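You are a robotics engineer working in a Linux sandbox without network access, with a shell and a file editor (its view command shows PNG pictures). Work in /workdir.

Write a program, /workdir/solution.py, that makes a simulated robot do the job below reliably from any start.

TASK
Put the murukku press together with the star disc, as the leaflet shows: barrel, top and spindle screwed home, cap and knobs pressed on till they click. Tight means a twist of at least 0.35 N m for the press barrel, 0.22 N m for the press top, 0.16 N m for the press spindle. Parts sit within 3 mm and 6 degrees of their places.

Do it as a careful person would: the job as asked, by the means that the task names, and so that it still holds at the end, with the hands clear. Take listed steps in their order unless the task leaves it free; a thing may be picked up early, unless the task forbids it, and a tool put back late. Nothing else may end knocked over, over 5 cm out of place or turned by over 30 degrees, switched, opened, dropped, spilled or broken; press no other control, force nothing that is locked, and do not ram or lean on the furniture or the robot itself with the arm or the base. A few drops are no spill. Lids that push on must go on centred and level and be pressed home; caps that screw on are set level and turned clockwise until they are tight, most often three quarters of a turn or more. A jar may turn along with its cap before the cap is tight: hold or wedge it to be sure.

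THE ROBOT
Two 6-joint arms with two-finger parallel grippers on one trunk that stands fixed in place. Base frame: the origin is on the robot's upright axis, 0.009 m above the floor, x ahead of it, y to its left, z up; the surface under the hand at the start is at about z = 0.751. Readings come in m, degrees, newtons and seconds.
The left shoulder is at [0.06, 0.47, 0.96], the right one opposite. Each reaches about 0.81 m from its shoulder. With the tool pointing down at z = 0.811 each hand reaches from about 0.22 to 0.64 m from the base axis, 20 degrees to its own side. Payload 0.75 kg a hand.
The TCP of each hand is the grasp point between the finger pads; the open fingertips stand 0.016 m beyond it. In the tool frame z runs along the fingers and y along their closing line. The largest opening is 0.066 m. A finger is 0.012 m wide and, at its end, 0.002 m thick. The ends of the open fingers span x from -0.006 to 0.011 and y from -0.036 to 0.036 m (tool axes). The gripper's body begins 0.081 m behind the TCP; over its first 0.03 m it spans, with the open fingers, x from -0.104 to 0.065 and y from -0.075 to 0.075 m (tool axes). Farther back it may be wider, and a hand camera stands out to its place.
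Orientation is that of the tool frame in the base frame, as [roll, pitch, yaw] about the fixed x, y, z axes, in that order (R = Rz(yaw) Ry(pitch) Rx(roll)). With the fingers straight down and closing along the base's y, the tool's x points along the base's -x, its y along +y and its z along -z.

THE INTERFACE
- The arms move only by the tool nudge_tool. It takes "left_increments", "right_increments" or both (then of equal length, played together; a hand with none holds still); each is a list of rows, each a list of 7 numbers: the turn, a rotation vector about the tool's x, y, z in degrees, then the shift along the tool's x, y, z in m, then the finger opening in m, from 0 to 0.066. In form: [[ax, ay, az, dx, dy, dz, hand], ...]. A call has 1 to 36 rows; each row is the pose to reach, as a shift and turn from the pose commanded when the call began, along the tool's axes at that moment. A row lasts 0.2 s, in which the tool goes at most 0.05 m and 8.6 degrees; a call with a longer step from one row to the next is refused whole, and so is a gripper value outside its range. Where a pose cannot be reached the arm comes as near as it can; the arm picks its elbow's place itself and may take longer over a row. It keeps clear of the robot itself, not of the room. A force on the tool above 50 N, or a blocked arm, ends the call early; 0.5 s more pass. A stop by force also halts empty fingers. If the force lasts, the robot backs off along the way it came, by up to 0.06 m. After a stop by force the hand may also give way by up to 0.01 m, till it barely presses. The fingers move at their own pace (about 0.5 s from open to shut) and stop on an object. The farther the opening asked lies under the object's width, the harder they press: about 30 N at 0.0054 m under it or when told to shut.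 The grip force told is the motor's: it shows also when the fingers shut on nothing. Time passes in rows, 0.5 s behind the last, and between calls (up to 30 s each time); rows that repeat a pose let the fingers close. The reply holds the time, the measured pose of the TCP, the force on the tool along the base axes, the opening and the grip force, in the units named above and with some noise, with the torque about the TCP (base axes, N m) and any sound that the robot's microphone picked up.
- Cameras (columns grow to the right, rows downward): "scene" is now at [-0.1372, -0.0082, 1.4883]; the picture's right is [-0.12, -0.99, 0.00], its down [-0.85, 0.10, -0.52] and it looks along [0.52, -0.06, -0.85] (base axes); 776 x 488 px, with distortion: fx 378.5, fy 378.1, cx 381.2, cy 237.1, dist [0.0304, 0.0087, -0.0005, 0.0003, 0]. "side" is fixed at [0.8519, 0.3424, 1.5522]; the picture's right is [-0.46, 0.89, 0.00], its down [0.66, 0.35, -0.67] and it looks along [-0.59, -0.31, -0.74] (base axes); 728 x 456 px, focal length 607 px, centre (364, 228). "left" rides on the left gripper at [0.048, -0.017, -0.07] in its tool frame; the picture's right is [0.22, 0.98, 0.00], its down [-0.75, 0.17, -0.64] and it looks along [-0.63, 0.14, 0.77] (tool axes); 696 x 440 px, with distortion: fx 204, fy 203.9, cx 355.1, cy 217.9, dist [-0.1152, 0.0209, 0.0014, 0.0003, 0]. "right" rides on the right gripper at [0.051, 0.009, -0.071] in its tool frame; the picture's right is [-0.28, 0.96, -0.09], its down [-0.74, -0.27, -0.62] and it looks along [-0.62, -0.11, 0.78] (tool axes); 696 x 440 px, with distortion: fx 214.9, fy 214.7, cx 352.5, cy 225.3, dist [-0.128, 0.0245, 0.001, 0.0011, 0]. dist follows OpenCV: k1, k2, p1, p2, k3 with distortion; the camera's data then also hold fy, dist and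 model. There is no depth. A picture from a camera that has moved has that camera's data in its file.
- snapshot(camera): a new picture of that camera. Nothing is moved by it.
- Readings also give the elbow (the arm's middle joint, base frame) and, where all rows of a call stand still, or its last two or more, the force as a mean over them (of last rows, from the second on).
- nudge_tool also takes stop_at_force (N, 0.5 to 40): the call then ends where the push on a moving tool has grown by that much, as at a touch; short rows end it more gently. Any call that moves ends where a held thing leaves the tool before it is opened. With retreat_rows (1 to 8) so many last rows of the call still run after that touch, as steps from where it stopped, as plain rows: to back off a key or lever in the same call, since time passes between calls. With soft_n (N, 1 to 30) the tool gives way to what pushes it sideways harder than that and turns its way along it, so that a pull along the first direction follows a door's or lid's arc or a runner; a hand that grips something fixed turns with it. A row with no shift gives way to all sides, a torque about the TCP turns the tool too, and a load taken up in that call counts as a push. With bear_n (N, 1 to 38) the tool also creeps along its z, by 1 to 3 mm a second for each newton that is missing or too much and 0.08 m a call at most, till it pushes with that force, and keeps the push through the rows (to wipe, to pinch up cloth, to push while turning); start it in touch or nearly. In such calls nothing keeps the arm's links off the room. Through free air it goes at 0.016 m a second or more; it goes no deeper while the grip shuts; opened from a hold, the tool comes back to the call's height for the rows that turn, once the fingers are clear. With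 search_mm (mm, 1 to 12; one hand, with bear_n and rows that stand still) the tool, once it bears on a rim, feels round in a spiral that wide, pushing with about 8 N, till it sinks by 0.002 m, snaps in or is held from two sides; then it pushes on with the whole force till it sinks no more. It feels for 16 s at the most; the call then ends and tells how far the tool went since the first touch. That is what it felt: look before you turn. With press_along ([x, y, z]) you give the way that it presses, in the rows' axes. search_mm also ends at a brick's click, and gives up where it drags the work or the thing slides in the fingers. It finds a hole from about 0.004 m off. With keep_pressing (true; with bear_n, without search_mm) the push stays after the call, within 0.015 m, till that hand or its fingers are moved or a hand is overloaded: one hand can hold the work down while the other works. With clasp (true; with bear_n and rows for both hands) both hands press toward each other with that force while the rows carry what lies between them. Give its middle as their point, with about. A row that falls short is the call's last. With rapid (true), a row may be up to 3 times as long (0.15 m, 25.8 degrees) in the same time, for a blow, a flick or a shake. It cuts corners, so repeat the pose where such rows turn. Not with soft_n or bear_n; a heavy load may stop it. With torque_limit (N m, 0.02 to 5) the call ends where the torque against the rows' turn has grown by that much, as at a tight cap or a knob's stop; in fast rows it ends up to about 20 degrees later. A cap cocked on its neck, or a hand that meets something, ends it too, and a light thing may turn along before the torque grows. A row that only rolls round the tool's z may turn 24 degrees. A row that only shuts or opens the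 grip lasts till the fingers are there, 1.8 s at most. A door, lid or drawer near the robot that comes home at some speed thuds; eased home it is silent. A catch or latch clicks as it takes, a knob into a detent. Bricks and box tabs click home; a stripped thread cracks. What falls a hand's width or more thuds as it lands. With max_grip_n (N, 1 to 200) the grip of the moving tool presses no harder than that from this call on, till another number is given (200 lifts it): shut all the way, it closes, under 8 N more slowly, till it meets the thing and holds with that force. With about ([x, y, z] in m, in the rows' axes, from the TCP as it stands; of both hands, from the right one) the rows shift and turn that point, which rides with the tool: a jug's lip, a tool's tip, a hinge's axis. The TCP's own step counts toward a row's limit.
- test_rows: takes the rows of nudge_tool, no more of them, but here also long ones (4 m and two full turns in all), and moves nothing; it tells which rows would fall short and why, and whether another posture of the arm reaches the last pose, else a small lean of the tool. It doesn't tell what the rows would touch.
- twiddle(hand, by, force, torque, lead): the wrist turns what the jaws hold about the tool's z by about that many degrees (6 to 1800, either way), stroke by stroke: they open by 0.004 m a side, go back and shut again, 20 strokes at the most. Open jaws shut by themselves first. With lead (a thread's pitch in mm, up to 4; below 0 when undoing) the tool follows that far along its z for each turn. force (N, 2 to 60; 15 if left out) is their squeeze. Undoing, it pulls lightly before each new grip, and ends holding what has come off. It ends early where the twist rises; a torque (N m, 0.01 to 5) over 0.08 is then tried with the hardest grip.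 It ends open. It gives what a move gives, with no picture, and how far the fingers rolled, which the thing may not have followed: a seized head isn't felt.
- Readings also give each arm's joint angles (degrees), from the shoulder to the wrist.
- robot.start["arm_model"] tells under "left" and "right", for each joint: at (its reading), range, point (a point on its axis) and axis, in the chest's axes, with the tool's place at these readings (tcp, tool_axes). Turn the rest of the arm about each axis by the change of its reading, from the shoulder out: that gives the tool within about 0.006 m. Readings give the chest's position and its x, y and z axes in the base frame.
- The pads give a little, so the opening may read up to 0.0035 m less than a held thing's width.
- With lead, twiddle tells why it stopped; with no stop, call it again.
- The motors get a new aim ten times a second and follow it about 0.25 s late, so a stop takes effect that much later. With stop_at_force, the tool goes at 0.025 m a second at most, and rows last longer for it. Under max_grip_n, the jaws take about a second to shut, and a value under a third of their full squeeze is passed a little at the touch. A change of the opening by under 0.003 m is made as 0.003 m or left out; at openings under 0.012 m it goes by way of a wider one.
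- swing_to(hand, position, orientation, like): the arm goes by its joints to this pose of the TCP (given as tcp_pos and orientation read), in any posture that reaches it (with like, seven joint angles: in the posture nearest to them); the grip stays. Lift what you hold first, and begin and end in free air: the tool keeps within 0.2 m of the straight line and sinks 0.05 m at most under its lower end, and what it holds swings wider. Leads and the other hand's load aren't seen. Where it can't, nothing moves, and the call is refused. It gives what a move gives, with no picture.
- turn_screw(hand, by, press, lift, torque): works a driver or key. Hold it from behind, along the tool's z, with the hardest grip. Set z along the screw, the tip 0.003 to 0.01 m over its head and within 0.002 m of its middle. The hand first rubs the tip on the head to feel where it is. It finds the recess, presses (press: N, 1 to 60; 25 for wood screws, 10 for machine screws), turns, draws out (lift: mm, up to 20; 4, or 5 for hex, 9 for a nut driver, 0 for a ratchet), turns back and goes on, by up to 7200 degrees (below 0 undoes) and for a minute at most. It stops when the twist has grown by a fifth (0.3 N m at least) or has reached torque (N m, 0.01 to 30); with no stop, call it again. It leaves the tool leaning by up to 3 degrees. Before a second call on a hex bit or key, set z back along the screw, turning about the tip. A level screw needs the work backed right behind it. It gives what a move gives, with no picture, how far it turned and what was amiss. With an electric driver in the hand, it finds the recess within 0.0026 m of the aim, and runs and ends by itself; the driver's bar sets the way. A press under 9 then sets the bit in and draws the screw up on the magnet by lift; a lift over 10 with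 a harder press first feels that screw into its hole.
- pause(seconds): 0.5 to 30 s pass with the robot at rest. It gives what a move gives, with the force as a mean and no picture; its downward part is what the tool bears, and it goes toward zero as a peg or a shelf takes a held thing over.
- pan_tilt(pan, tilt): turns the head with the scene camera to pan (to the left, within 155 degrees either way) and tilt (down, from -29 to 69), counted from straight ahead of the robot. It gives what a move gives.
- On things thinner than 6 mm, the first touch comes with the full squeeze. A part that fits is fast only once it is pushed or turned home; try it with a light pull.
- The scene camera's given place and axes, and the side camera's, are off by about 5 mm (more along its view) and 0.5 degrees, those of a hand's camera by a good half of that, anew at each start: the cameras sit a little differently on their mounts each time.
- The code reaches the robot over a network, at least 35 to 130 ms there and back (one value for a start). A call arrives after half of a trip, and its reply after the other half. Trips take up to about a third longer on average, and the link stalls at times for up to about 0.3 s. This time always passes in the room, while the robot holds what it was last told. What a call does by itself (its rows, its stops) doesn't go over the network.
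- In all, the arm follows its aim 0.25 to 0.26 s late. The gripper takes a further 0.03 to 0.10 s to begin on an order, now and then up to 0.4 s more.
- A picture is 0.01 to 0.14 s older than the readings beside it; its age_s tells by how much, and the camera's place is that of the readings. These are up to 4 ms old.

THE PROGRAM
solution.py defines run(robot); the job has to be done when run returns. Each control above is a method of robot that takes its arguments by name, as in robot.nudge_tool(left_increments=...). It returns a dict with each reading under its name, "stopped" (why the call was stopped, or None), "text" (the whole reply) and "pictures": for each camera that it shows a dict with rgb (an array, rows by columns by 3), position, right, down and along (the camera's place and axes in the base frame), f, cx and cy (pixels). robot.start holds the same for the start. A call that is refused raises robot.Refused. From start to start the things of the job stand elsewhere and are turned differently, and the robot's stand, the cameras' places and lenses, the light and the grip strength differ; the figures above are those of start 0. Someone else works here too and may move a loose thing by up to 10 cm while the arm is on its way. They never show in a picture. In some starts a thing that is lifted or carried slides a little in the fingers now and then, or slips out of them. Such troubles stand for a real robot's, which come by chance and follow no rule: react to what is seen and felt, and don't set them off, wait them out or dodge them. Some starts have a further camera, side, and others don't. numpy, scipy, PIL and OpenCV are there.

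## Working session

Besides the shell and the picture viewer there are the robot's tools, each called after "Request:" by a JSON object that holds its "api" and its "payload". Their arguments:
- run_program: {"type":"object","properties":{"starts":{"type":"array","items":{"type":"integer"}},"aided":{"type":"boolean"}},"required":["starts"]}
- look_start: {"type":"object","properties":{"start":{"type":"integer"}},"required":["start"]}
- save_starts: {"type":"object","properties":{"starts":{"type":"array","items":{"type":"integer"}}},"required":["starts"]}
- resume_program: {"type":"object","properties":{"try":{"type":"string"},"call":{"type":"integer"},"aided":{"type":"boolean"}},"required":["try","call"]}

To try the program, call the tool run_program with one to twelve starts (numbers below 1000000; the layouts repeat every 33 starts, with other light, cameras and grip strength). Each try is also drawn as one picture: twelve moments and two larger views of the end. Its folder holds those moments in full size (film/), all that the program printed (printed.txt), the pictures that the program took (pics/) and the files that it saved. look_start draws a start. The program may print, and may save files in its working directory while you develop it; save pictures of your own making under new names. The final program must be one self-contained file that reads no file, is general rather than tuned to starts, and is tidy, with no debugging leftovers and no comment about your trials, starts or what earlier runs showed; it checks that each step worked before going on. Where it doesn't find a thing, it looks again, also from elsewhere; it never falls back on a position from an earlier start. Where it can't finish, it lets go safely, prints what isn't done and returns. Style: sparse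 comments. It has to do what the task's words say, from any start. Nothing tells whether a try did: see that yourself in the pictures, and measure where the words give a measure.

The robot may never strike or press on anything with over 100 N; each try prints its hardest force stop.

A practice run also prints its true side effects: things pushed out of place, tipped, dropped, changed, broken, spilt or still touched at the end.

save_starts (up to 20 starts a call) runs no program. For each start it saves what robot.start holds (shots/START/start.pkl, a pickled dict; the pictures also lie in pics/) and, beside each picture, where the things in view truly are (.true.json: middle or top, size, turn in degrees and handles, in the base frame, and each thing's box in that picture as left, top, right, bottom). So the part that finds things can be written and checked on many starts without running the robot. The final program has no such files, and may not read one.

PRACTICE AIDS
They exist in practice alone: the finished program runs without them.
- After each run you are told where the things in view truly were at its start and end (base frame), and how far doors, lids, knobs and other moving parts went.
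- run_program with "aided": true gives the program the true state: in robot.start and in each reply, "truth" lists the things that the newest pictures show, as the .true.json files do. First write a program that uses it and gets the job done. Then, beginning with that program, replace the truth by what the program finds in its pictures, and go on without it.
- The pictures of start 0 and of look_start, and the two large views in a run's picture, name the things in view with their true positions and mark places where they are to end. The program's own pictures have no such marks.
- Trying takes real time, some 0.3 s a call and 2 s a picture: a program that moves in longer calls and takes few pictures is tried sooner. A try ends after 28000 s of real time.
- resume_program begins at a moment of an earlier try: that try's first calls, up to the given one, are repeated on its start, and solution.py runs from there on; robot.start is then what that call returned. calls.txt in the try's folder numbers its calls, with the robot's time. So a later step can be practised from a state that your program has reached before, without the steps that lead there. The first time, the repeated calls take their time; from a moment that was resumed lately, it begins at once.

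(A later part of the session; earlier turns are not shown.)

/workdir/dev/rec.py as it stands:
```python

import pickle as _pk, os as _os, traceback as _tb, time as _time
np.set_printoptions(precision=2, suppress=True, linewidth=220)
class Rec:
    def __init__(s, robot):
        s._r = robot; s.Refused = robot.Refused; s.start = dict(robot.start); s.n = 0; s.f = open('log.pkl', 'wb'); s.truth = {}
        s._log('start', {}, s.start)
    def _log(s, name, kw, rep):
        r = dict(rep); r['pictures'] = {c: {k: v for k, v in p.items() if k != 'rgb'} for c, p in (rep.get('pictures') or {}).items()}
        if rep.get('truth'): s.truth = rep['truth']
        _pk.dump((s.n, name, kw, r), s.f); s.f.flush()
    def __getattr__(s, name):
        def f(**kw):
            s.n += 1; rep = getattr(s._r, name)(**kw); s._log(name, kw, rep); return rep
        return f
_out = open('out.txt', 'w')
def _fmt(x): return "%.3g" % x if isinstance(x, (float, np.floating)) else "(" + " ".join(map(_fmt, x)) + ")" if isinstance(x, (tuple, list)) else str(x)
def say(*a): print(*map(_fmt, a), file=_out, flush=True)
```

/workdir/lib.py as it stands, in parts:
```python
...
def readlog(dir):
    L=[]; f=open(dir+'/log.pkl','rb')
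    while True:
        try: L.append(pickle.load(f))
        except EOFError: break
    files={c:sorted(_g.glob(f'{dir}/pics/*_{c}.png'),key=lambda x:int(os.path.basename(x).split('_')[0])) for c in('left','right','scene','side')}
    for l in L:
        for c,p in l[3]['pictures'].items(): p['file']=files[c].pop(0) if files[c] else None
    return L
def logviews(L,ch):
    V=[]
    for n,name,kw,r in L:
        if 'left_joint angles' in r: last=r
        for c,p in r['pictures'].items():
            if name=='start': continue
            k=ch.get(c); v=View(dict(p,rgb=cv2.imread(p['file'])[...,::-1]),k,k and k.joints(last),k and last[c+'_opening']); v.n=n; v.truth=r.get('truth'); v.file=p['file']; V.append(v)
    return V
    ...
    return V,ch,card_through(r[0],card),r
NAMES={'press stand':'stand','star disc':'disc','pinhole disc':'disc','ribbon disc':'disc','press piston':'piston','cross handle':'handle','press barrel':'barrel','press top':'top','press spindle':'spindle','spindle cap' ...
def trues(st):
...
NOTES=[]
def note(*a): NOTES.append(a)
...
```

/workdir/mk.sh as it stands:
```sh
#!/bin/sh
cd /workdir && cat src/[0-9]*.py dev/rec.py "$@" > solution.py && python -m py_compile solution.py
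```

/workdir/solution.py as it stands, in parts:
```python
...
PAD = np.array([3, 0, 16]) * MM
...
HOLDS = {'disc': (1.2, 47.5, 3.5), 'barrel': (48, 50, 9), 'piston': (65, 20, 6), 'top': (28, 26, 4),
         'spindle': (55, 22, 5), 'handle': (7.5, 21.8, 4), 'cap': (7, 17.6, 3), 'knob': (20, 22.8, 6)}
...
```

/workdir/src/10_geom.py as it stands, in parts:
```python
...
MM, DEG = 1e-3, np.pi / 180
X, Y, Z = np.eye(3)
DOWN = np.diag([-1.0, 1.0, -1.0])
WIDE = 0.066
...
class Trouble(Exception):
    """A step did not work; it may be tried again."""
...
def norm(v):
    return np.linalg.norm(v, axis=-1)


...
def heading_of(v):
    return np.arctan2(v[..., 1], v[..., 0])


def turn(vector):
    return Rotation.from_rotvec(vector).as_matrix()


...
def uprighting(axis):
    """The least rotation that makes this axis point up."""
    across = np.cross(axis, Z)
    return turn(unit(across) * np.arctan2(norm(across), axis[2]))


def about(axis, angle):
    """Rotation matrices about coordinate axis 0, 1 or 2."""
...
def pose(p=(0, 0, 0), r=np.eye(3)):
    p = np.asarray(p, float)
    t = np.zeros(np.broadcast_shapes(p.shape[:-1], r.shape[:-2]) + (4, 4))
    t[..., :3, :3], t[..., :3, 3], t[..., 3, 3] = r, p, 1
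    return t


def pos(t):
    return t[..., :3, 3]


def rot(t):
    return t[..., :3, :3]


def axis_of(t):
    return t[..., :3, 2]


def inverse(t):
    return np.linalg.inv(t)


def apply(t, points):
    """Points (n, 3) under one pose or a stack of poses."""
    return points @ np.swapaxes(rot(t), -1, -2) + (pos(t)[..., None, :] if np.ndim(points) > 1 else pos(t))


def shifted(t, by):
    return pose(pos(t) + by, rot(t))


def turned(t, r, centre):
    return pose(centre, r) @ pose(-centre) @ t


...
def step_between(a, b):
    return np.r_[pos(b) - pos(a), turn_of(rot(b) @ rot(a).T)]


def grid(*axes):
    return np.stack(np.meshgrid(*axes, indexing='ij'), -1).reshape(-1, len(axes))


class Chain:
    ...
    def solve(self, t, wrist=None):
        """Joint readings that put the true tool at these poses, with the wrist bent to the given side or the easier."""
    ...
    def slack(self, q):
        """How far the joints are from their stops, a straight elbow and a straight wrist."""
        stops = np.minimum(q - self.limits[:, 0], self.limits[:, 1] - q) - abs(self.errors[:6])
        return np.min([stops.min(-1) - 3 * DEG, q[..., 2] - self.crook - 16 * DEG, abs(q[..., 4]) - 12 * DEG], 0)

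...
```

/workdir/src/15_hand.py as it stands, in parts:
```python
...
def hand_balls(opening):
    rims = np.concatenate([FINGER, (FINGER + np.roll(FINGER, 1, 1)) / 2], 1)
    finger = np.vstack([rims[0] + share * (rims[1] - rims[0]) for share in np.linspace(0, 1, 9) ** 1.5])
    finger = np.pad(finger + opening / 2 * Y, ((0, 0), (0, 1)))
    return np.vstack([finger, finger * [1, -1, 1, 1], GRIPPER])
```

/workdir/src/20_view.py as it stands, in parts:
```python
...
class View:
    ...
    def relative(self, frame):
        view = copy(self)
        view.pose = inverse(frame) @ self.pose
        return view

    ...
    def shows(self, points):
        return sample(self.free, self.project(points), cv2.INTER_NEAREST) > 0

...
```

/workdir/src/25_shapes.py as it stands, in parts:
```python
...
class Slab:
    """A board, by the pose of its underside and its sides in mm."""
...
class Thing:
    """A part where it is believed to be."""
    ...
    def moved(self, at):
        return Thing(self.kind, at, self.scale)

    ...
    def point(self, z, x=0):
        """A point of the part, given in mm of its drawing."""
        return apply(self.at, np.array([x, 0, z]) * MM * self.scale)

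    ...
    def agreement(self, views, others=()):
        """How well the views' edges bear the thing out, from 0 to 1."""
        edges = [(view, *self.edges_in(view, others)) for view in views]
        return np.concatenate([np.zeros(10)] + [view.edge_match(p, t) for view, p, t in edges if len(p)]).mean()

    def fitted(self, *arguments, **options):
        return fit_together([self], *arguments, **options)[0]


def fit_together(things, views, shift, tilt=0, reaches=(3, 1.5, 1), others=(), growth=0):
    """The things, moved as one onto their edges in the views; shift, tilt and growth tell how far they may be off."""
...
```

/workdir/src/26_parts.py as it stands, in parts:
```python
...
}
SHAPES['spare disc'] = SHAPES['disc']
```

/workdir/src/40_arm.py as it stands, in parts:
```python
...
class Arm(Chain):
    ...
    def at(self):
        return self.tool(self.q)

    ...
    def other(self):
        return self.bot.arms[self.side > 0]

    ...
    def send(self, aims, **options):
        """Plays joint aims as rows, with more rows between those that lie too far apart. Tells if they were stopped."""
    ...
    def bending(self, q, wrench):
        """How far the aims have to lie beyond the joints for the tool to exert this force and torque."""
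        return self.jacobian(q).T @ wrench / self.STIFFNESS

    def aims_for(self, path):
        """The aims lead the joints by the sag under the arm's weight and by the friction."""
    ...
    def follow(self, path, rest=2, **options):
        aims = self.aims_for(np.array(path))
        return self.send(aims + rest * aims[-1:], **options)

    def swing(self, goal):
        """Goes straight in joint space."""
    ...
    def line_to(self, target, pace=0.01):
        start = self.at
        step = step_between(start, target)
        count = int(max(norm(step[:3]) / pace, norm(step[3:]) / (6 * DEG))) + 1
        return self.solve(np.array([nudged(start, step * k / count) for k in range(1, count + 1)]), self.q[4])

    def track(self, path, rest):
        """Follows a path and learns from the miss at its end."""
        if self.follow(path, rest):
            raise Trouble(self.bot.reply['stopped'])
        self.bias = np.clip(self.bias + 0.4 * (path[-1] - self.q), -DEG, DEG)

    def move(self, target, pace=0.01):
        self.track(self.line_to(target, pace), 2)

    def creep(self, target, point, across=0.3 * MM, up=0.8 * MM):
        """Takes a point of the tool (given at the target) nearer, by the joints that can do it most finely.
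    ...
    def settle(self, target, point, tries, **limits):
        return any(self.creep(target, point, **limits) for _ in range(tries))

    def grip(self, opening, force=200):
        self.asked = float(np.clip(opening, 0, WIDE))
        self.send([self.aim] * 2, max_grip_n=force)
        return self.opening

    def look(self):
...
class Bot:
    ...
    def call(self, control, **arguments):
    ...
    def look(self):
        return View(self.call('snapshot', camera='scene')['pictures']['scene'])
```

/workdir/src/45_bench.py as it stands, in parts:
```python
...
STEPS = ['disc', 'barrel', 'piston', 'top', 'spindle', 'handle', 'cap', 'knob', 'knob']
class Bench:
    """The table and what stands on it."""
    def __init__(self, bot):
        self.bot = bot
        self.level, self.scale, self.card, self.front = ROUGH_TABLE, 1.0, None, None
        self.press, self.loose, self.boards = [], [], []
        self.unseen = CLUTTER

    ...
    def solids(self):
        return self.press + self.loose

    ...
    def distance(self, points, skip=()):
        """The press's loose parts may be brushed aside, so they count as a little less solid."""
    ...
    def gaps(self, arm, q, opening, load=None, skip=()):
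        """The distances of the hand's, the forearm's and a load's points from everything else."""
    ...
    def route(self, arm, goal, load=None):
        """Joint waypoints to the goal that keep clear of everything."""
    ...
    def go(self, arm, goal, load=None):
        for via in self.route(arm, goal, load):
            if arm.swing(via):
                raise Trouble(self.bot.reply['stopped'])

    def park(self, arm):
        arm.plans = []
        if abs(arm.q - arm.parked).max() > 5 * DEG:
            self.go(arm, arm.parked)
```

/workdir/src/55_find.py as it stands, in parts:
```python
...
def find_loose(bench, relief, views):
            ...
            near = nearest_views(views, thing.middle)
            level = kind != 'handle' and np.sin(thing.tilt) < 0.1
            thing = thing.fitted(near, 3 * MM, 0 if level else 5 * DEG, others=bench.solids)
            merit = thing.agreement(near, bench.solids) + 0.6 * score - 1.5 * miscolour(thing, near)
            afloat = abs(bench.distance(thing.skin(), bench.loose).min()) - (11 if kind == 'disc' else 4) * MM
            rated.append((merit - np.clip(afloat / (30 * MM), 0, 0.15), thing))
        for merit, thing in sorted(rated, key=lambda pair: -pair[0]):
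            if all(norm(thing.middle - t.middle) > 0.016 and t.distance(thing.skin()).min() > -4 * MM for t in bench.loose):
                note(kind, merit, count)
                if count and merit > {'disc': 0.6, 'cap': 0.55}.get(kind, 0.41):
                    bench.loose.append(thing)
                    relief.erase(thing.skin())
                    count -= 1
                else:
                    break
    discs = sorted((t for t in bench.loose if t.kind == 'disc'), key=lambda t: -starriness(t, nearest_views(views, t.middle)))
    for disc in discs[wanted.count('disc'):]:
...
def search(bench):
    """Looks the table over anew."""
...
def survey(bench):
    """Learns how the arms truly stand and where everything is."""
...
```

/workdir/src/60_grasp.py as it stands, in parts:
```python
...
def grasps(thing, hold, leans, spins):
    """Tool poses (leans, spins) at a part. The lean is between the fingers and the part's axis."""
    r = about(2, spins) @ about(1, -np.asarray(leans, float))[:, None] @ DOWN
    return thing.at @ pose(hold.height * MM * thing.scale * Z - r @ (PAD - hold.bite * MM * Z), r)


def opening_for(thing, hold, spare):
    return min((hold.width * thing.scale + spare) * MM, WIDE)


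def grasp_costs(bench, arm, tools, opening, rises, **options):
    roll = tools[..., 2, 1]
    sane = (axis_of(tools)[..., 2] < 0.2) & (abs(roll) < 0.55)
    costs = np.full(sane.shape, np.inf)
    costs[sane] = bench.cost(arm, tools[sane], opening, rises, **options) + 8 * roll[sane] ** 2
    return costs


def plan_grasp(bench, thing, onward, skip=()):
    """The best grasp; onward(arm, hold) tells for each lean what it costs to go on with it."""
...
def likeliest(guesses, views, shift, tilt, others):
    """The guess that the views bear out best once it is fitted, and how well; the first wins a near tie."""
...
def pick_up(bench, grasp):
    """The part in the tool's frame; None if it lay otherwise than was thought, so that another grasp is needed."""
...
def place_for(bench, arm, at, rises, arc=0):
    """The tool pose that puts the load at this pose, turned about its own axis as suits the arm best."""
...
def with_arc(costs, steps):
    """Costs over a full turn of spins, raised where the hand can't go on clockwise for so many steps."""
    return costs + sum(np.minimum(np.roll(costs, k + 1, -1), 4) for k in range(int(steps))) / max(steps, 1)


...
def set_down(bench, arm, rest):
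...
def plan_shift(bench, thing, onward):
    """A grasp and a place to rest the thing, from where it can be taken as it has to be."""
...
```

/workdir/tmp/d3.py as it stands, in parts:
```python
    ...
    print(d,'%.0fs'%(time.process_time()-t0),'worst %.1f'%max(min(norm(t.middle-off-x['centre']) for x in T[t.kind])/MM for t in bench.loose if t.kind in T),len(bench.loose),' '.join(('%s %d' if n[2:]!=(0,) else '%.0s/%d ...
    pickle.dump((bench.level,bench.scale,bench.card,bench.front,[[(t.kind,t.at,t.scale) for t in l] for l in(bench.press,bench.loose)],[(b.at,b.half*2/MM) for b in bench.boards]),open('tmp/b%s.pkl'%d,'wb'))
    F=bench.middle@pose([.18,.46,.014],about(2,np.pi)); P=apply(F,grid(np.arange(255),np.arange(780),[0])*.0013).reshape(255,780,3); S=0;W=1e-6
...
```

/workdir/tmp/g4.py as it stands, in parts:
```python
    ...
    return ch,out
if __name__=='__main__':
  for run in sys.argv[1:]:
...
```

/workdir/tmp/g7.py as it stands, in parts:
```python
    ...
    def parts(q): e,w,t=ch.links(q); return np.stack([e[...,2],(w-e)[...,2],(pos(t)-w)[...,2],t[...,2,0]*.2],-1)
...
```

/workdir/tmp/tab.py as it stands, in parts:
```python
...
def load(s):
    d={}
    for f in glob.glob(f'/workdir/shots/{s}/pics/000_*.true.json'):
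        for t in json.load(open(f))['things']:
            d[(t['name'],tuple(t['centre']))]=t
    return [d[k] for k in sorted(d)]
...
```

```bash
cd /workdir && cat > src/65_postures.py <<'E'


# ---------------------------------------------------------------- postures at the press

def watch(bench, arm, point):
    """Takes the hand's camera to a clear view of the point, across the other camera's. Tells if there is one."""
    heading, slope, roll, aside, far = grid(np.arange(0, 360, 15) * DEG, np.array([10, 22, 34, 48]) * DEG,
                                            np.arange(-180, 180, 30) * DEG, np.array([15, 35, 55]) * DEG,
                                            [0.13, 0.155, 0.185, 0.23]).T
    sight = about(2, heading) @ about(1, slope)
    r = sight @ about(0, roll) @ about(1, 90 * DEG + aside)
    eyes = point - far[:, None] * sight[..., 0]
    tools = pose(eyes - r @ pos(arm.eye.pose), r)
    q = arm.solve(tools)
    alike = np.cos(heading - heading_of(point - pos(arm.other.at @ arm.other.eye.pose))) ** 2
    shown = arm.eye.shows(apply(inverse(tools), point + grid(*[[-0.022, 0, 0.022]] * 3))).mean(1)
    cost = 25 * far + 2 * abs(slope - 22 * DEG) + 3 * alike - 5 * shown + 0.15 * norm(q - arm.q)
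    usable = np.flatnonzero(arm.slack(q) > 2 * DEG)
    balls, radii = arm.other.balls(arm.other.q[None], WIDE)
    for some in np.array_split(usable[np.argsort(cost[usable])], len(usable) // 150 + 1):
        for k in some[bench.gaps(arm, q[some], WIDE).min(1) > 0.014]:
            line = np.linspace(point, eyes[k], 20)[4:]
            if (norm(line[:, None] - balls[0]) > radii).all() and bench.distance(line, bench.press).min() > 0:
                try:
                    bench.route(arm, q[k])
                except Trouble:
                    continue
                arm.grip(WIDE)
                bench.go(arm, q[k])
                note('   watch', arm.name, far[k], slope[k] / DEG, roll[k] / DEG, aside[k] / DEG, alike[k], shown[k])
                return True
    return False


def sight_press(bench, views, others):
    """Finds the press anew. Returns the views, each moved so that it agrees with the press's upper parts."""
    group = [thing for thing in bench.press if thing.kind not in ('disc', 'piston', 'cap', 'knob')][-3:]
    turning = 3 * DEG * Z * (group[-1].kind == 'handle')
    fits = [fit_together(group, views, np.array([3, 3, 0]) * MM, turning, reaches, others)
            for reaches in ((2, 1.5, 1), (10, 6, 3, 1.5, 1))]
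    scores = [np.mean([t.agreement(views, [o for o in fit if o is not t] + others) for t in fit]) for fit in fits]
    found = fits[int(scores[1] > scores[0] + 0.02)]
    bench.press = [t.moved(found[-1].at @ inverse(group[-1].at) @ t.at) for t in bench.press]
    shifts = [fit_together(found[-2:], [v], MM, 0, (1.5, 1, 1), others)[-1].middle - found[-1].middle for v in views]
    note('   press', scores, (found[-1].middle - group[-1].middle)[:2] / MM, norm(np.array(shifts)) / MM)
    return [view.relative(pose(shift)) for view, shift in zip(views, shifts)]


def plan_strokes(bench, part, hold, opening, enough):
    """The arm that can turn the part best, and the tool poses of its clockwise stroke, from the part's foot."""
    best = (-np.inf,)
    for arm in bench.bot.arms:
        for lean in np.arange(0, 71, 7) * DEG:
            tools = grasps(part.moved(pose(pos(part.at))), hold, [lean], -np.arange(0, 360, 7.5) * DEG)[0]
            q, costs = arm.solve(tools, 1), bench.cost(arm, tools, opening, (0, 0.02), wrist=1)
            good = np.isfinite(costs) & (arm.slack(q) > 4 * DEG) & (abs(q - np.roll(q, 1, 0)).max(1) < 24 * DEG)
            runs, count = ndimage.label(np.tile(good, 2))
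            if count:
                run = np.flatnonzero(runs == np.bincount(runs)[1:].argmax() + 1) % len(good)
                merit = 3 * min(len(run) * 7.5, 60) + min(len(run) * 7.5, enough) - 1.5 * lean / DEG
                if merit > best[0] and len(run) > 4:
                    best = merit, arm, shifted(tools[run], -pos(part.at)), lean
    if len(best) == 1:
        raise Trouble('no hand can turn it')
    note('   strokes', best[1].name, len(best[2]) * 7.5, best[3] / DEG)
    return best[1:3]


def plan_touch(bench, paths):
    """An arm and the tool poses, all turned alike, that lead its shut fingertips along one of these paths."""
    lean, yaw = grid(np.arange(0, 51, 10), np.arange(-90, 91, 30)).T * DEG
    best = (np.inf,)
    for arm in bench.bot.arms:
        for path in paths:
            r = about(2, heading_of(path[0] - arm.shoulder)) @ about(1, -lean) @ about(2, yaw) @ DOWN
            tools = pose(path[:, None] - r @ PAD, r)
            costs = 4 * lean + abs(yaw) + np.max([bench.cost(arm, t, 0, (0.004, 0.025)) for t in tools[::9]], 0)
            if costs.min() < best[0]:
                best = costs.min(), arm, tools[:, costs.argmin()]
    if len(best) == 1:
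        raise Trouble('no fingertip can reach it')
    return best[1:]


def come_down(bench, arm, tool, opening, wrist=None):
    bench.park(arm.other)
    arm.grip(opening)
    bench.go(arm, arm.solve(shifted(tool, 0.02 * Z), arm.solve(tool, wrist)[4]))


def draw_back(arm, opening):
    """Lets go and lifts the hand; a swing on the spot makes its aim known again after a stop."""
    arm.grip(opening)
    arm.load = None
    path = arm.line_to(shifted(arm.at, 0.024 * Z), 0.006)
    arm.follow(path, 1)
    arm.swing(path[-1])
E
cat > src/70_fitting.py <<'E'


# ---------------------------------------------------------------- fitting a part

# The part that each goes on, and the heights on it (mm) where its foot enters, is let go and ends.
Seat = namedtuple('Seat', 'under entry rest home')
SEATS = {'disc': Seat('stand', 76, 82, 64.6), 'barrel': Seat('stand', 76, 74, 67.1), 'piston': Seat('barrel', 75, 25, 0),
         'top': Seat('barrel', 75, 69.5, 62.7), 'spindle': Seat('top', 32, 29.6, 9.9),
         'handle': Seat('spindle', 81, 71.4, 61), 'cap': Seat('spindle', 81, 75.3, 74.8), 'knob': Seat('handle', 24, 9, 8.5)}
# A thread's pitch (mm), the twist to give it (N m) and the push (N) that keeps the stand from turning along.
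Thread = namedtuple('Thread', 'pitch twist push')
THREADS = {'barrel': Thread(2, 0.65, 14), 'top': Thread(2, 0.48, 10), 'spindle': Thread(4.9, 0.35, 4)}
PIN = 53.1


class Fitting:
    """One part's way from the table to its place on the press."""

    def __init__(self, bench, kind):
        self.bench, self.bot, self.kind, self.seat = bench, bench.bot, kind, SEATS[kind]
        self.arm, self.part, self.x = None, None, 0
        self.arc = 75 * (kind == 'spindle')
        self.rises = np.linspace(0, max(self.seat.entry - self.seat.rest, 0) + 24, 3) * MM
        self.onward = cache(self.onward)
        if kind == 'knob':
            last = bench.press[-1]
            away_from = last.middle if last.kind == 'knob' else 0 * X
            self.x = max((PIN, -PIN), key=lambda x: norm(bench.part('handle').point(0, x) - away_from))

    def spot(self, height):
        return self.bench.part(self.seat.under).point(height, self.x)

    def offset(self, part):
        """How far the part's foot is off the axis, and how high, in mm."""
        off = (pos(part.at) - self.spot(0)) / MM / self.bench.scale
        return norm(off[:2]), off[2]

    @property
    def carried(self):
        if not self.arm.holding:
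            raise Trouble('it slipped out of the fingers')
        return self.arm.load.moved(self.arm.at @ self.arm.load.at)

    def onward(self, arm, hold):
        there = Thing(self.kind, pose(self.spot(self.seat.rest)), self.bench.scale)
        costs = grasp_costs(self.bench, arm, grasps(there, hold, LEANS, np.arange(0, 360, 15) * DEG),
                            opening_for(there, hold, 8), self.rises)
        return with_arc(costs, self.arc // 15).min(1) + 1.3 * abs(LEANS - BEST_LEAN.get(self.kind, 40 * DEG))

    def fetch(self):
        bench = self.bench
        for _ in range(8):
            for arm in self.bot.arms:
                bench.park(arm)
            if not any(t.kind == self.kind for t in bench.loose):
                search(bench)
            things = [t for t in bench.loose if t.kind == self.kind]
            if not things:
                raise Trouble('it is not to be seen')
            grasp, rest = min((plan_grasp(bench, t, self.onward) for t in things), key=lambda g: g.cost), None
            if grasp.cost > 18:
                cost, first, place = min((plan_shift(bench, t, self.onward) for t in things), key=lambda plan: plan[0])
                if cost + 6 < grasp.cost:
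                    grasp, rest = first, place
            if not grasp.arm:
                raise Trouble('no hand can take hold of it')
            note('  grasp', grasp.cost, grasp.arm.name, grasp.hold[:3], np.arccos(-axis_of(grasp.tool) @ axis_of(grasp.thing.at)) / DEG, bool(rest))
            self.arm = grasp.arm
            if pick_up(bench, grasp):
                if not rest:
                    return
                set_down(bench, self.arm, rest)
        raise Trouble('it could not be picked up')

    def views(self, others):
        views = [arm.look() for arm in self.bot.arms if norm(pos(arm.at) - self.spot(self.seat.entry)) < 0.22]
        return sight_press(self.bench, views, others)

    def sight_load(self, widely=False):
        """Finds anew how the load sits in the fingers, as seen against its seat."""
        arm, part = self.arm, self.carried
        slips = grid([0, -12, 12, -26, 26, -42, 42], [0, -4, 4]) if widely else grid([0], [0, -3, 3])
        guesses = [part.moved(turned(part.at @ pose(along * MM * Z), turn(rot(arm.at)[:, 1] * angle * DEG),
                                     part.point(arm.hold.height))) for angle, along in slips]
        part, score = likeliest(guesses, self.views([part]), 2 * MM, (4 if widely else 1) * DEG, self.bench.press)
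        note('  load', self.bot.robot.n, (pos(part.at) - self.spot(self.seat.entry)) / MM, part.tilt / DEG)
        if score < 0.12:
            raise Trouble('it is not seen in the fingers')
        arm.load = part.moved(inverse(arm.at) @ part.at)

    def aimed(self, height):
        """The tool pose, near the present one, that holds the load upright at this height over its seat."""
        r = uprighting(axis_of(self.carried.at)) @ rot(self.arm.at)
        return pose(self.spot(height) - r @ pos(self.arm.load.at), r)

    def offer(self):
        """Brings the load over its seat, with the other hand looking on."""
        bench, arm = self.bench, self.arm
        for _ in range(3):
            bench.park(arm.other)
            tool = place_for(bench, arm, pose(self.spot(self.seat.rest)), self.rises, self.arc)
            bench.go(arm, arm.solve(shifted(tool, self.rises[-1] * Z), arm.solve(tool)[4]), arm.load)
            arm.plans = list(self.first_stroke(tool))
            bench.placed = [self.carried, arm.load.moved(tool @ arm.load.at)]
            watch(bench, arm.other, self.spot(self.seat.entry + 8))
            bench.placed = []
            self.sight_load(widely=True)
            if self.carried.tilt < 7 * DEG:
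                return
        raise Trouble('it keeps slipping in the fingers')

    def lowest(self):
        """How low the load may be taken; the disc and the piston go as far as the fingers can follow."""
        if self.kind not in ('disc', 'piston'):
            return self.seat.rest - 2.5
        heights = np.arange(self.seat.rest + 4, self.seat.home, -0.5)
        fingers = apply(np.array([self.aimed(h) for h in heights]), hand_balls(self.arm.opening + 6 * MM)[:, :3])
        room = self.bench.part(self.seat.under).distance(fingers).min(1)
        return heights[np.minimum.accumulate(room) > (1 if self.kind == 'disc' else 2.5) * MM].min(initial=heights[0])

    def lower(self, aside):
        """Lets the load down into its seat. Tells if it went in."""
        arm, (_, entry, rest, _), lowest = self.arm, self.seat, self.lowest()
        hover = max(entry + 2, lowest)
        arm.move(self.aimed(hover + 4), 0.006)
        self.sight_load()
        ok = arm.settle(shifted(self.aimed(hover), aside), self.spot(hover), 10)
        note('  settled', ok, (pos(self.carried.at) - self.spot(entry)) / MM)
        if self.kind == 'disc':
            return self.offset(self.carried)[0] < 0.9
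        bias, stalls, height = arm.bias, 0, self.offset(self.carried)[1]
        while stalls < 2 and height > lowest + 1.5:
            goal = max(height - (2.5 if height > entry - 4 else 6), lowest)
            arm.creep(shifted(self.aimed(goal), aside), self.spot(goal))
            height, before = self.offset(self.carried)[1], height
            stalls = stalls + 1 if before - height < 0.5 else 0
            note('    down', (pos(self.carried.at) - self.spot(entry)) / MM, arm.force[2])
        arm.bias = bias
        self.sight_load()
        off, height = self.offset(self.carried)
        return off < 2 and height < rest + min(2.2, 0.55 * (entry - rest))

    def first_stroke(self, tool):
        """The postures of a clockwise turn from this tool pose, as far as the arm gets."""
        path = self.arm.solve(turned(tool, about(2, -np.arange(0, self.arc + 1, 7.5) * DEG), self.spot(0)), self.arm.q[4])
        good = (self.arm.slack(path) > 0) & (abs(np.diff(path, axis=0, prepend=path[:1])).max(1) < 30 * DEG)
        good &= self.bench.gaps(self.arm, path, self.arm.opening + 0.01).min(1) > 2 * MM
        return path[:max(np.cumprod(good).sum(), 1)]

    def insert(self):
        arm = self.arm
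        self.offer()
        self.bot.heard = ''
        for reach, heading in [(0, 0), (0, 0), (0.8, 0), (0.8, 120), (0.8, 240), (1.3, 60), (1.3, 180), (1.3, 300)]:
            if self.lower(reach * MM * about(2, heading * DEG)[:, 0]):
                break
        else:
            raise Trouble('it does not go in')
        if self.arc:
            arm.follow(self.first_stroke(self.aimed(self.seat.rest - 3)))
        if self.kind in ('cap', 'knob'):
            self.push(38)
        self.part = self.carried
        draw_back(arm, arm.opening + (0.006 if self.kind == 'piston' else 0.011))
        self.inspect()

    def inspect(self):
        """Finds how the part sits on the press."""
        heights = sorted({self.seat.home, min(self.seat.rest, self.seat.entry), self.offset(self.part)[1]})
        upright = uprighting(axis_of(self.part.at)) @ rot(self.part.at)
        guesses = [self.part.moved(pose(self.spot(height), upright)) for height in heights]
        views = self.views(guesses[:1])
        guesses = [self.part.moved(pose(self.spot(height), about(2, yaw * DEG) @ upright))
                   for height, yaw in grid(heights, range(0, 180 if self.kind == 'handle' else 1, 6))]
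        self.part, score = likeliest(guesses, views, np.array([0.7, 0.7, 3]) * MM, np.array([1.5, 1.5, 4]) * DEG, self.bench.press)
        note('  INSPECT', self.bot.robot.n, self.offset(self.part)[0], self.offset(self.part)[1] - self.seat.home, self.part.tilt / DEG, score)
        if score < 0.12:
            self.part = None
            raise Trouble('it is not seen on the press')
        self.bench.placed = [self.part]

    @property
    def home(self):
        off, height = self.offset(self.part)
        return off < 2.2 and abs(height - self.seat.home) < 2.2 and self.part.tilt < 5 * DEG

    def push(self, most):
        """Presses down ever harder till it clicks; off the axis, a little inward and clockwise, so the press stays put."""
        arm = self.arm
        aim, q, start, calm = arm.aim, arm.q, pos(arm.at), min(arm.force[2], 4)
        inward = (self.bench.press[0].middle - self.spot(0)) * [1, 1, 0] / (PIN * MM)
        for asked in np.arange(2, most, 2.5):
            drift = (pos(arm.at) - start) * [1, 1, 0]
            note('    push', asked, (pos(arm.at) - start) / MM, arm.force[2], self.bot.heard)
            if 'snap' in self.bot.heard or arm.force[2] - calm > most or norm(drift) > 5 * MM:
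                break
            force = asked * (0.2 * inward + 0.1 * np.cross(Z, inward) - Z) - 0.6 * drift / MM
            if arm.send([aim + arm.bending(q, np.r_[force, 0, 0, 0])] * 3):
                break
        arm.follow([q])

    def clear(self):
        """Parks both arms, the one farther from the press first."""
        for arm in sorted(self.bot.arms, key=lambda arm: arm is self.arm):
            self.bench.park(arm)

    def look_again(self):
        watch(self.bench, self.arm.other, self.spot(self.seat.entry))
        self.inspect()

    def screw(self):
        """Turns the part, stroke by stroke, till the twist rises."""
        bench, hold, pitch = self.bench, HOLDS[self.kind][0], THREADS[self.kind].pitch
        opening, height = opening_for(self.part, hold, 13), self.offset(self.part)[1]
        self.clear()
        arm, stroke = self.arm, _ = plan_strokes(bench, self.part, hold, opening, 270)
        come_down(bench, arm, shifted(stroke[0], self.spot(height)), opening, 1)
        lead = pitch * np.arange(len(stroke)) * 7.5 / 360
        for _ in range(int((max(height - self.seat.home, 0) + 1.5 * pitch) / lead[-1]) + 1):
            start = shifted(stroke[0], self.spot(height))
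            arm.move(start)
            arm.settle(start, pos(start), 3, across=0.6 * MM, up=1.2 * MM)
            if abs(arm.grip(0) - opening_for(self.part, hold, -1)) > 3 * MM:
                raise Trouble('the fingers did not close on it')
            tools = shifted(stroke, self.spot(height) - (lead[:, None] + 1) * MM * Z)
            stopped = arm.follow(arm.solve(tools, 1), 1, torque_limit=0.08)
            note('  stroke', self.bot.robot.n, height - self.seat.home, stopped and self.bot.reply['stopped'][:60], step_between(tools[-1], arm.at)[:3] / MM, arm.twist(self.spot(0)), arm.force[2])
            if stopped:
                break
            arm.grip(opening)
            arm.track(arm.solve(shifted(stroke[::-1], self.spot(height - lead[-1])), 1), 1)
            part = self.part.moved(pose(self.spot(height - lead[-1])))
            views = self.views([part])
            part = part.moved(pose(self.spot(height - lead[-1]))).fitted(views, np.array([0.1, 0.1, 2]) * MM, others=bench.press)
            self.part, height = part, np.clip(self.offset(part)[1], self.seat.home, self.seat.entry)
        draw_back(arm, opening)
        bench.placed = [self.part]

    def tighten(self, hold, thread):
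        """Twists the part while bearing down on it. Returns the twist that was reached."""
        bench, foot = self.bench, self.spot(self.offset(self.part)[1])
        opening = opening_for(self.part, hold, 12)
        self.clear()
        arm, stroke = self.arm, _ = plan_strokes(bench, self.part, hold, opening, 75)
        start = shifted(stroke[len(stroke) // 2 - 2], foot)
        come_down(bench, arm, start, opening, 1)
        above = shifted(start, 0.014 * Z)
        arm.settle(above, pos(above), 6, across=0.5 * MM, up=1.2 * MM)
        arm.move(start, 0.003)
        arm.settle(start, pos(start), 3, across=0.6 * MM, up=1.2 * MM)
        if abs(arm.grip(0) - opening_for(self.part, hold, -1)) > 3 * MM:
            raise Trouble('the fingers did not close on it')
        start, most = arm.at, 0
        for step in range(-2, 16):
            q = arm.solve(turned(start, about(2, -1.5 * max(step, 0) * DEG), foot), 1)
            push = thread.push * (min(step + 3, 3) / 3 + 0.08 * max(step - 7, 0))
            wrench = -np.r_[0, 0, push, 0, 0, np.clip(0.1 * step, 0, thread.twist)]
            stopped = arm.send([arm.aims_for(q[None])[0] + arm.bending(q, wrench)] * 4)
            note('    twist', step, arm.twist(foot), arm.force[2], step_between(start, arm.at) / np.r_[[MM] * 3, [DEG] * 3])
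            most = max(most, arm.twist(foot) * (step > 1))
            if stopped or most > thread.twist:
                break
        arm.going = np.zeros(6)
        arm.follow([arm.q])
        draw_back(arm, opening)
        return most

    def drop_handle(self):
        """Pushes the bar round with a fingertip, so that the handle drops once it matches the hexagon."""
        angles = heading_of(rot(self.part.at)[:, 0]) + np.linspace(50, -50, 46) * DEG
        self.clear()
        self.bench.placed = []
        paths = [self.spot(self.seat.rest + 3.5) + 0.026 * self.bench.scale * about(2, angles + end)[..., 0] for end in (0, np.pi)]
        arm, tools = self.arm, _ = plan_touch(self.bench, paths)
        self.bench.placed = [self.part]
        come_down(self.bench, arm, tools[0], 0)
        arm.move(tools[0], 0.005)
        arm.settle(tools[0], pos(tools[0]), 3, across=MM, up=0.7 * MM)
        arm.follow(arm.solve(tools, arm.q[4]))
        draw_back(arm, 0)
        arm.grip(WIDE)
        self.look_again()

    def press_on(self, most):
        """Presses on the part's top with shut fingertips."""
        self.clear()
        arm, (tool,) = self.arm, _ = plan_touch(self.bench, [apply(self.part.at, self.part.height * Z[None])])
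        come_down(self.bench, arm, tool, 0)
        arm.move(shifted(tool, 0.004 * Z), 0.005)
        arm.settle(shifted(tool, 0.003 * Z), pos(tool), 4, across=0.6 * MM)
        arm.move(shifted(tool, -0.002 * Z), 0.002)
        self.push(most)
        draw_back(arm, 0)
        arm.grip(WIDE)
        self.look_again()

    def fasten(self):
        if self.kind in THREADS:
            if not self.home:
                self.screw()
                self.look_again()
            if not self.home:
                raise Trouble('it is not screwed home')
            thread = THREADS[self.kind]
            twist = self.tighten(HOLDS[self.kind][self.kind == 'top'], thread)
            note('  TIGHT', twist)
            self.look_again()
            if twist < 0.8 * thread.twist:
                raise Trouble('it is not tight')
        elif self.kind == 'handle' and not self.home:
            self.drop_handle()
        elif self.kind in ('cap', 'knob') and 'snap' not in self.bot.heard:
            self.press_on(40)
            if 'snap' not in self.bot.heard:
                raise Trouble('it did not click')
        elif not self.home:
            self.press_on(6)
        if not self.home:
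            raise Trouble('it does not sit in its place')

    def recover(self):
        raise Trouble('giving up')

    def carry_out(self):
        for tries_left in reversed(range(6)):
            try:
                if not self.part:
                    self.fetch()
                    self.insert()
                self.fasten()
                break
            except Trouble as trouble:
                print(f'{self.kind}: {trouble}')
                note('TROUBLE', self.bot.robot.n, trouble)
                self.recover()
                if not tries_left:
                    raise
        yaw = heading_of(rot(self.part.at)[:, 0])
        height = (self.offset(self.part)[1] + self.seat.home) / 2
        self.bench.press.append(self.part.moved(pose(self.spot(height), about(2, yaw))))
        self.bench.placed = []
        self.clear()
E
cat > src/80_run.py <<'E'


def run(robot):
    bench = Bench(Bot(robot))
    try:
        survey(bench)
        for kind in STEPS:
            Fitting(bench, kind).carry_out()
        print('The press is put together.')
    except (Trouble, robot.Refused) as trouble:
        print(f'Stopped: {trouble}. Not fitted:', ', '.join(STEPS[max(len(bench.press) - 1, 0):]))
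E
python - <<'E'
p='/workdir/src/45_bench.py'; s=open(p).read()
s=s.replace("self.press, self.loose, self.boards = [], [], []","self.press, self.placed, self.loose, self.boards = [], [], [], []").replace("return self.press + self.loose","return self.press + self.placed + self.loose")
open(p,'w').write(s)
E
cat > tmp/p1.py <<'E'
from lib import *
class FR:
    Refused=KeyError; n=0
    def __init__(s,st): s.start=st
def offline(d):
    L=readlog('runs/026_start%s'%d); st=L[0][3]
    for c,p in st['pictures'].items(): p['rgb']=cv2.imread(p['file'])[...,::-1]
    bot=Bot(FR(st)); b=Bench(bot); E=pickle.load(open('runs/026_start%s/cal.pkl'%d,'rb'))[3]
    for a in bot.arms:
        a.errors=E[a.name]; a.q=a.parked
        def sw(g,a=a): a.q=g
        a.swing=sw; a.grip=lambda o,a=a:st.__setitem__(a.name+'_opening',o)
    b.level,b.scale,b.card,b.front,(P,Lo),B=pickle.load(open('tmp/b%s.pkl'%d,'rb')); b.unseen=0
    b.press=[Thing(*t) for t in P]; b.loose=[Thing(*t) for t in Lo]; b.boards=[Slab(*x) for x in B]
    star=[t for t in truth_of(int(d)) if t['name']=='star disc'][0]['centre']
    for t in b.loose:
        if t.kind=='disc' and norm(t.middle-star)>.02: t.kind='spare disc'
    return b
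if __name__=='__main__':
  for d in sys.argv[1:]:
    b=offline(d); o=[]; t0=time.process_time()
    for kind in STEPS:
        f=Fitting(b,kind); things=[t for t in b.loose if t.kind==kind]; g=min((plan_grasp(b,t,f.onward) for t in things),key=lambda g:g.cost); x=''; th=g.thing or things[0]
        if g.cost>18:
            c,first,rest=min((plan_shift(b,t,f.onward) for t in things),key=lambda p:p[0]); x='[%.0f>shift %.0f]'%(g.cost,c)
            if c+6<g.cost: b.loose.remove(first.thing); b.loose.append(rest); g=plan_grasp(b,rest,f.onward); th=rest
        if g.arm:
            a=f.arm=g.arm; G=inverse(g.thing.at)@g.tool; lean=np.arctan2(-G[2,0],-G[2,2])/DEG; NOTES.clear()
            try:
                a.grip(g.opening+.01); b.go(a,a.solve(shifted(g.tool,.045*Z),a.solve(g.tool)[4])); b.loose.remove(th); a.load=th.moved(inverse(G)); a.hold=g.hold; a.grip(opening_for(th,g.hold,0))
                tool=place_for(b,a,pose(f.spot(f.seat.rest)),f.rises,f.arc); b.go(a,a.solve(shifted(tool,f.rises[-1]*Z),a.solve(tool)[4]),a.load); a.plans=list(f.first_stroke(tool)); b.placed=[a.load.moved(a.at@a.load.at),a.load.moved(tool@a.load.at)]
                w=watch(b,a.other,f.spot(f.seat.entry+8)); x+=' w%.0f/%.1f'%(NOTES[-1][2]*100,NOTES[-1][6]) if w else ' NOWATCH'
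                if f.arc: x+=' a%d'%len(a.plans)
                b.placed=[]; f.clear()
                if kind in THREADS:
                    p=Thing(kind,pose(f.spot(f.seat.rest)),b.scale); b.placed=[p]; plan_strokes(b,p,HOLDS[kind][0],opening_for(p,HOLDS[kind][0],13),270); x+=' s%d/%d'%NOTES[-1][2:]
                    if kind=='top': plan_strokes(b,p,HOLDS[kind][1],WIDE,75)
            except Trouble as e: x+=' !!%s'%e
            for a2 in b.bot.arms: a2.q=a2.parked; a2.plans=[]
            o.append('%s %.0f %s%d h%d o%d%s'%(kind[:3],g.cost,a.name[0],round(lean),HOLDS[kind].index(g.hold),round((g.opening-opening_for(th,g.hold,0))/MM),x))
        else: o.append(kind+' NONE'+x)
        b.placed=[]
        if th in b.loose: b.loose.remove(th)
        b.press.append(Thing(kind,pose(f.spot(f.seat.home),about(2,np.random.rand()*6)),b.scale))
    print(d,'%.0fs'%(time.process_time()-t0),' | '.join(o),flush=True)
E
(./py tmp/p1.py 1 3 4 5 6 > tmp/o1 2>&1 & ./py tmp/p1.py 7 11 12 15 17 > tmp/o2 2>&1; wait); tail -n 8 tmp/o1 tmp/o2
```

```text
==> tmp/o1 <==
1 24s dis 1 l10 h0 o14 w13/0.0 | bar 0 l40 h0 o13 w16/0.0 s330/0 | pis 0 l10 h0 o14 w13/0.0 | top 0 l20 h0 o14 w16/0.0 s330/0 | spi 0 r40 h0 o14 w16/0.1 a11 s330/0 | han 3 r50 h0 o14 w16/0.1 | cap 2 r30 h1 o14 w13/0.0 | kno 1 r50 h0 o14 w13/0.0 | kno 4 l-90 h0 o14 w13/0.0
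3 35s dis 2 l20 h0 o14 w16/0.0 | bar 2 l100 h0 o14 w16/0.0 s330/0 | pis 1 l30 h0 o14 w13/0.0 | top 0 l30 h0 o14 w13/0.0 s330/0 | spindle NONE[inf>shift inf] | han 4 r30 h0 o5 !!there is no free way for the arm | cap 1 r20 h0 o14 w13/0.2 | kno 1 r40 h0 o14 w13/0.2 | kno 1 r50 h0 o14[inf>shift 2] w13/0.0
4 16s dis 2 r20 h0 o14 w18/0.0 | bar 2 l60 h0 o14 w16/0.1 s337/0 | pis 1 r30 h0 o14 w16/0.0 | top 1 r30 h0 o14 w13/0.0 s337/0 | spi 1 r40 h0 o14 w13/0.1 a11 s165/21 | han 1 r20 h0 o14 w13/0.0 | cap 1 r20 h0 o14 w13/0.0 | kno 0 r40 h0 o14 w16/0.1 | kno 2 r70 h0 o14 w18/0.0
5 19s dis 3 r30 h0 o14 w16/0.1 | bar 3 l90 h0 o14 w16/0.1 s330/0 | pis 1 l40 h0 o14 w13/0.1 | top 1 l40 h0 o14 w13/0.1 s330/0 | spi 2 r100 h0 o14 w18/0.4 a11 s165/14 | han 2 r20 h0 o14 w13/0.0 | cap 1 r20 h0 o14 w13/0.2 | kno 1 r50 h0 o14 w16/0.0 | kno 2 r60 h0 o14 !!there is no free way for the arm
6 19s dis 1 l10 h0 o14 w16/0.2 | bar 0 l40 h0 o14 w16/0.0 s330/0 | pis 0 l20 h0 o14 w13/0.0 | top 0 l20 h0 o14 w13/0.0 s172/7 | spi 1 r40 h0 o14 w13/0.2 a11 s150/21 | han 1 r30 h0 o14 w13/0.1 | cap 1 l20 h0 o14 w13/0.1 | kno 3 r90 h0 o14 w13/0.1 | kno 3 r90 h0 o9 w13/0.0

==> tmp/o2 <==
7 22s dis 2 l20 h0 o14 w16/0.0 | bar 1 l60 h0 o14 w16/0.1 s337/0 | pis 1 l30 h0 o14 w13/0.0 | top 0 l30 h0 o14 w13/0.0 s165/14 | spi 3 r100 h0 o14 w16/0.4 a11 s142/21 | han 0 r20 h0 o14 w13/0.0 | cap 1 r20 h0 o14 w13/0.0 | kno 1 r50 h0 o14 w13/0.0 | kno 1 r80 h0 o14 w13/0.1
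11 19s dis 1 l10 h0 o14 w16/0.1 | bar 2 l90 h0 o12 w16/0.0 s330/0 | pis 0 l10 h0 o14 w13/0.0 | top 0 l20 h0 o14 w16/0.0 s330/0 | spi 1 r50 h0 o14[inf>shift 2] w13/0.3 a11 s330/0 | han 2 r50 h0 o14 w16/0.0 | cap 1 r40 h0 o14 w13/0.0 | kno 1 r60 h0 o14 w16/0.0 | kno 1 r70 h0 o14 w13/0.0
12 22s dis 1 l10 h0 o14 w16/0.0 | bar 1 l50 h0 o14 w16/0.1 s337/0 | pis 0 l20 h0 o14 w13/0.0 | top 0 l20 h0 o14 w16/0.0 s157/14 | spi 1 r50 h0 o14 w16/0.1 a11 s135/21 | han 2 r40 h0 o14 w13/0.0 | cap 2 r30 h0 o14 w13/0.0 | kno 1 r60 h0 o14 w16/0.0 | kno 4 r100 h0 o14 w13/0.0
15 23s dis 2 r10 h0 o14 w18/0.0 | bar 1 l50 h0 o14 w16/0.0 s330/0 | pis 1 l50 h0 o14 w13/0.0 | top 0 r30 h0 o14 w16/0.0 s330/0 | spi 1 r40 h0 o9 w13/0.4 a11 s330/0 | han 1 r20 h0 o14 w16/0.0 | cap 1 r20 h0 o14 w13/0.1 | kno 1 r50 h0 o14 w13/0.0 | kno 1 r50 h0 o14 w16/0.0
17 11s dis 4 l40 h0 o14 w13/0.0 | bar 2 l80 h0 o14 w16/0.0 s135/28 | pis 1 l50 h0 o14 w13/0.0 | top 1 l40 h0 o14 w13/0.0 s135/35 | spi 8 r90 h1 o9 w18/0.3 a11 s120/35 | han 2 r30 h0 o14 w13/0.0 | cap 1 r30 h0 o14 w13/0.1 | kno 2 r70 h0 o14 w13/0.0 | kno 5 r100 h1 o14 w13/0.0
```

```bash
cd /workdir && cat > dev/main.py <<'E'

_B = []
_N = {'stand': 'press stand', 'disc': 'star disc', 'piston': 'press piston', 'handle': 'cross handle', 'barrel': 'press barrel', 'top': 'press top', 'spindle': 'press spindle', 'cap': 'spindle cap', 'knob': 'wooden knob'}
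def note(*a):
    b = _B[0]; T = b.bot.robot.truth; x = []
    if T and a[0].strip() in ('load', 'INSPECT', 'TIGHT', 'TROUBLE', 'stroke'):
        st = [t for t in T if t['name'] == 'press stand']; k = STEPS[min(len(b.press) - 1, 8)]; ps = [t for t in T if t['name'] == _N[k]]
        if st and ps:
            p = max(ps, key=lambda t: t['centre'][2]); x = ['T', np.int32(np.round((np.array(p['centre']) - st[0]['centre']) / MM)), 'y%d t%d' % (p['yaw'], p['tilt']), 'S', np.int32(np.round(np.array(st[0]['centre'][:2]) / MM)), 'y%d' % st[0]['yaw']]
    say(*[np.round(v, 1) if isinstance(v, np.ndarray) else v for v in a], *x)
def _key(r): return 'mark_%d_%d_%d.pkl' % (r['clock'], r['left_tcp_pos'][2] * 1e3, r['right_tcp_pos'][2] * 1e3)
def mark(b, name):
    r = b.bot.call('pause', seconds=.5); tt = lambda l: [(t.kind, t.at, t.scale) for t in l]
    _pk.dump((r['clock'], r['left_tcp_pos'] + r['right_tcp_pos'], b.level, b.scale, b.card, b.front, tt(b.press), tt(b.loose), [(x.at, x.half * 2 / MM) for x in b.boards],
              [{k: getattr(a, k) for k in ('errors', 'aim', 'bias', 'going', 'asked', 'white', 'parked')} | {'eye': vars(a.eye) | {'chain': None}} for a in b.bot.arms],
              {k: b.bot.robot.start[k] for k in ('arm_model', 'pictures', 'chest position')}), open('mark_%d.pkl' % b.bot.robot.n, 'wb'))
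    say('MARK', name, b.bot.robot.n, 'clock', int(r['clock']), 'real', int(_time.time() - _T0))
def restore(robot):
    import glob
    S = [_pk.load(open(f, 'rb')) for f in glob.glob('/workdir/runs/%s*/mark_*.pkl' % open('/workdir/tmp/from').read().strip())]; r = robot.start
    S = min(S, key=lambda s: abs(s[0] - r['clock']) + 1e3 * norm(np.subtract(s[1], r['left_tcp_pos'] + r['right_tcp_pos']))); say('resumed', S[0], r['clock'])
    r.update(S[-1]); b = Bench(Bot(robot)); b.level, b.scale, b.card, b.front = S[2:6]; b.unseen = 0
    b.press, b.loose = [[Thing(*t) for t in l] for l in S[6:8]]; b.boards = [Slab(*x) for x in S[8]]
    for a, d in zip(b.bot.arms, S[9]): vars(a.eye).update(d.pop('eye')); vars(a).update(d)
    return b
_T0 = _time.time()
def run(robot):
    robot = Rec(robot)
    try:
        if robot.start['clock'] > 1: bench = restore(robot); _B.append(bench)
        else: bench = Bench(Bot(robot)); _B.append(bench); survey(bench); mark(bench, 'survey')
        for kind in STEPS[len(bench.press) - 1:]:
            say('====', kind); Fitting(bench, kind).carry_out(); mark(bench, kind)
        say('ALL DONE')
    except Exception:
        say(_tb.format_exc()[-700:])
E
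sed -i "s/^                note(kind, merit, count)/                note(kind, merit) if count and merit < 0.55 else 0/" src/55_find.py; ./mk.sh dev/main.py
```

```text
(no output)
```

Request:
{"api": "run_program", "payload": {"starts": [6], "aided": true}}

```text
start 6: the program ran to its end; ended at 275 s after 204 calls; force stops 0; side effects: the hand isn't clear of mp barrel; picture: runs/028_start6/film.png
truly, at the start (base frame, m): press stand middle [0.423, 0.034, 0.793], turned -95.0 degrees; star disc middle [0.373, 0.252, 0.772], turned 77.0 degrees; press piston middle [0.491, 0.217, 0.798], turned 92.0 degrees; cross handle middle [0.42, -0.31, 0.774], turned 94.0 degrees; press barrel middle [0.5, 0.3, 0.8], turned 1.0 degrees; press top middle [0.453, 0.168, 0.778], turned -162.0 degrees; press spindle middle [0.314, -0.15, 0.771], turned -139.0 degrees; spindle cap middle [0.31, 0.224, 0.76], turned 15.0 degrees; wooden knob middle [0.516, -0.275, 0.766], turned 159.0 degrees; wooden knob middle [0.281, -0.304, 0.766], turned -144.0 degrees; spindle board middle [0.392, -0.187, 0.773], turned -96.0 degrees; ribbon disc middle [0.369, 0.167, 0.772], turned -95.0 degrees; murukku leaflet middle [0.617, 0.128, 0.887], turned -95.0 degrees; disc board middle [0.429, 0.243, 0.762], turned -95.0 degrees; pinhole disc middle [0.383, 0.328, 0.772], turned -95.0 degrees; big kneading bowl middle [0.741, -0.196, 0.811], turned -95.0 degrees
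truly, at the end (base frame, m): press stand middle [0.422, 0.034, 0.793], turned -113.0 degrees; star disc middle [0.422, 0.033, 0.82], turned -81.0 degrees; press piston middle [0.491, 0.217, 0.798], turned 92.0 degrees; cross handle middle [0.42, -0.31, 0.774], turned 94.0 degrees; press barrel middle [0.422, 0.034, 0.863], turned 1.0 degrees; press top middle [0.453, 0.168, 0.778], turned -162.0 degrees; press spindle middle [0.314, -0.15, 0.771], turned -139.0 degrees; spindle cap middle [0.31, 0.224, 0.76], turned 15.0 degrees; wooden knob middle [0.516, -0.275, 0.766], turned 159.0 degrees; wooden knob middle [0.281, -0.304, 0.766], turned -144.0 degrees; spindle board middle [0.392, -0.187, 0.773], turned -96.0 degrees; ribbon disc middle [0.369, 0.167, 0.772], turned -95.0 degrees; murukku leaflet middle [0.617, 0.128, 0.887], turned -95.0 degrees; disc board middle [0.429, 0.243, 0.762], turned -95.0 degrees; pinhole disc middle [0.383, 0.328, 0.772], turned -95.0 degrees; flowered water bottle middle [0.805, 0.038, 0.891], turned -67.0 degrees
truly, parts that move: press lever turns from 0 (shut) to 140 (open) degrees: -0 at the start, -0 to -0 on the way, -0 at the end; press plate turns from 0 (shut) to 112 (open) degrees: -0 at the start, -0 to -0 on the way, -0 at the end
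barrel: it is not screwed home
```

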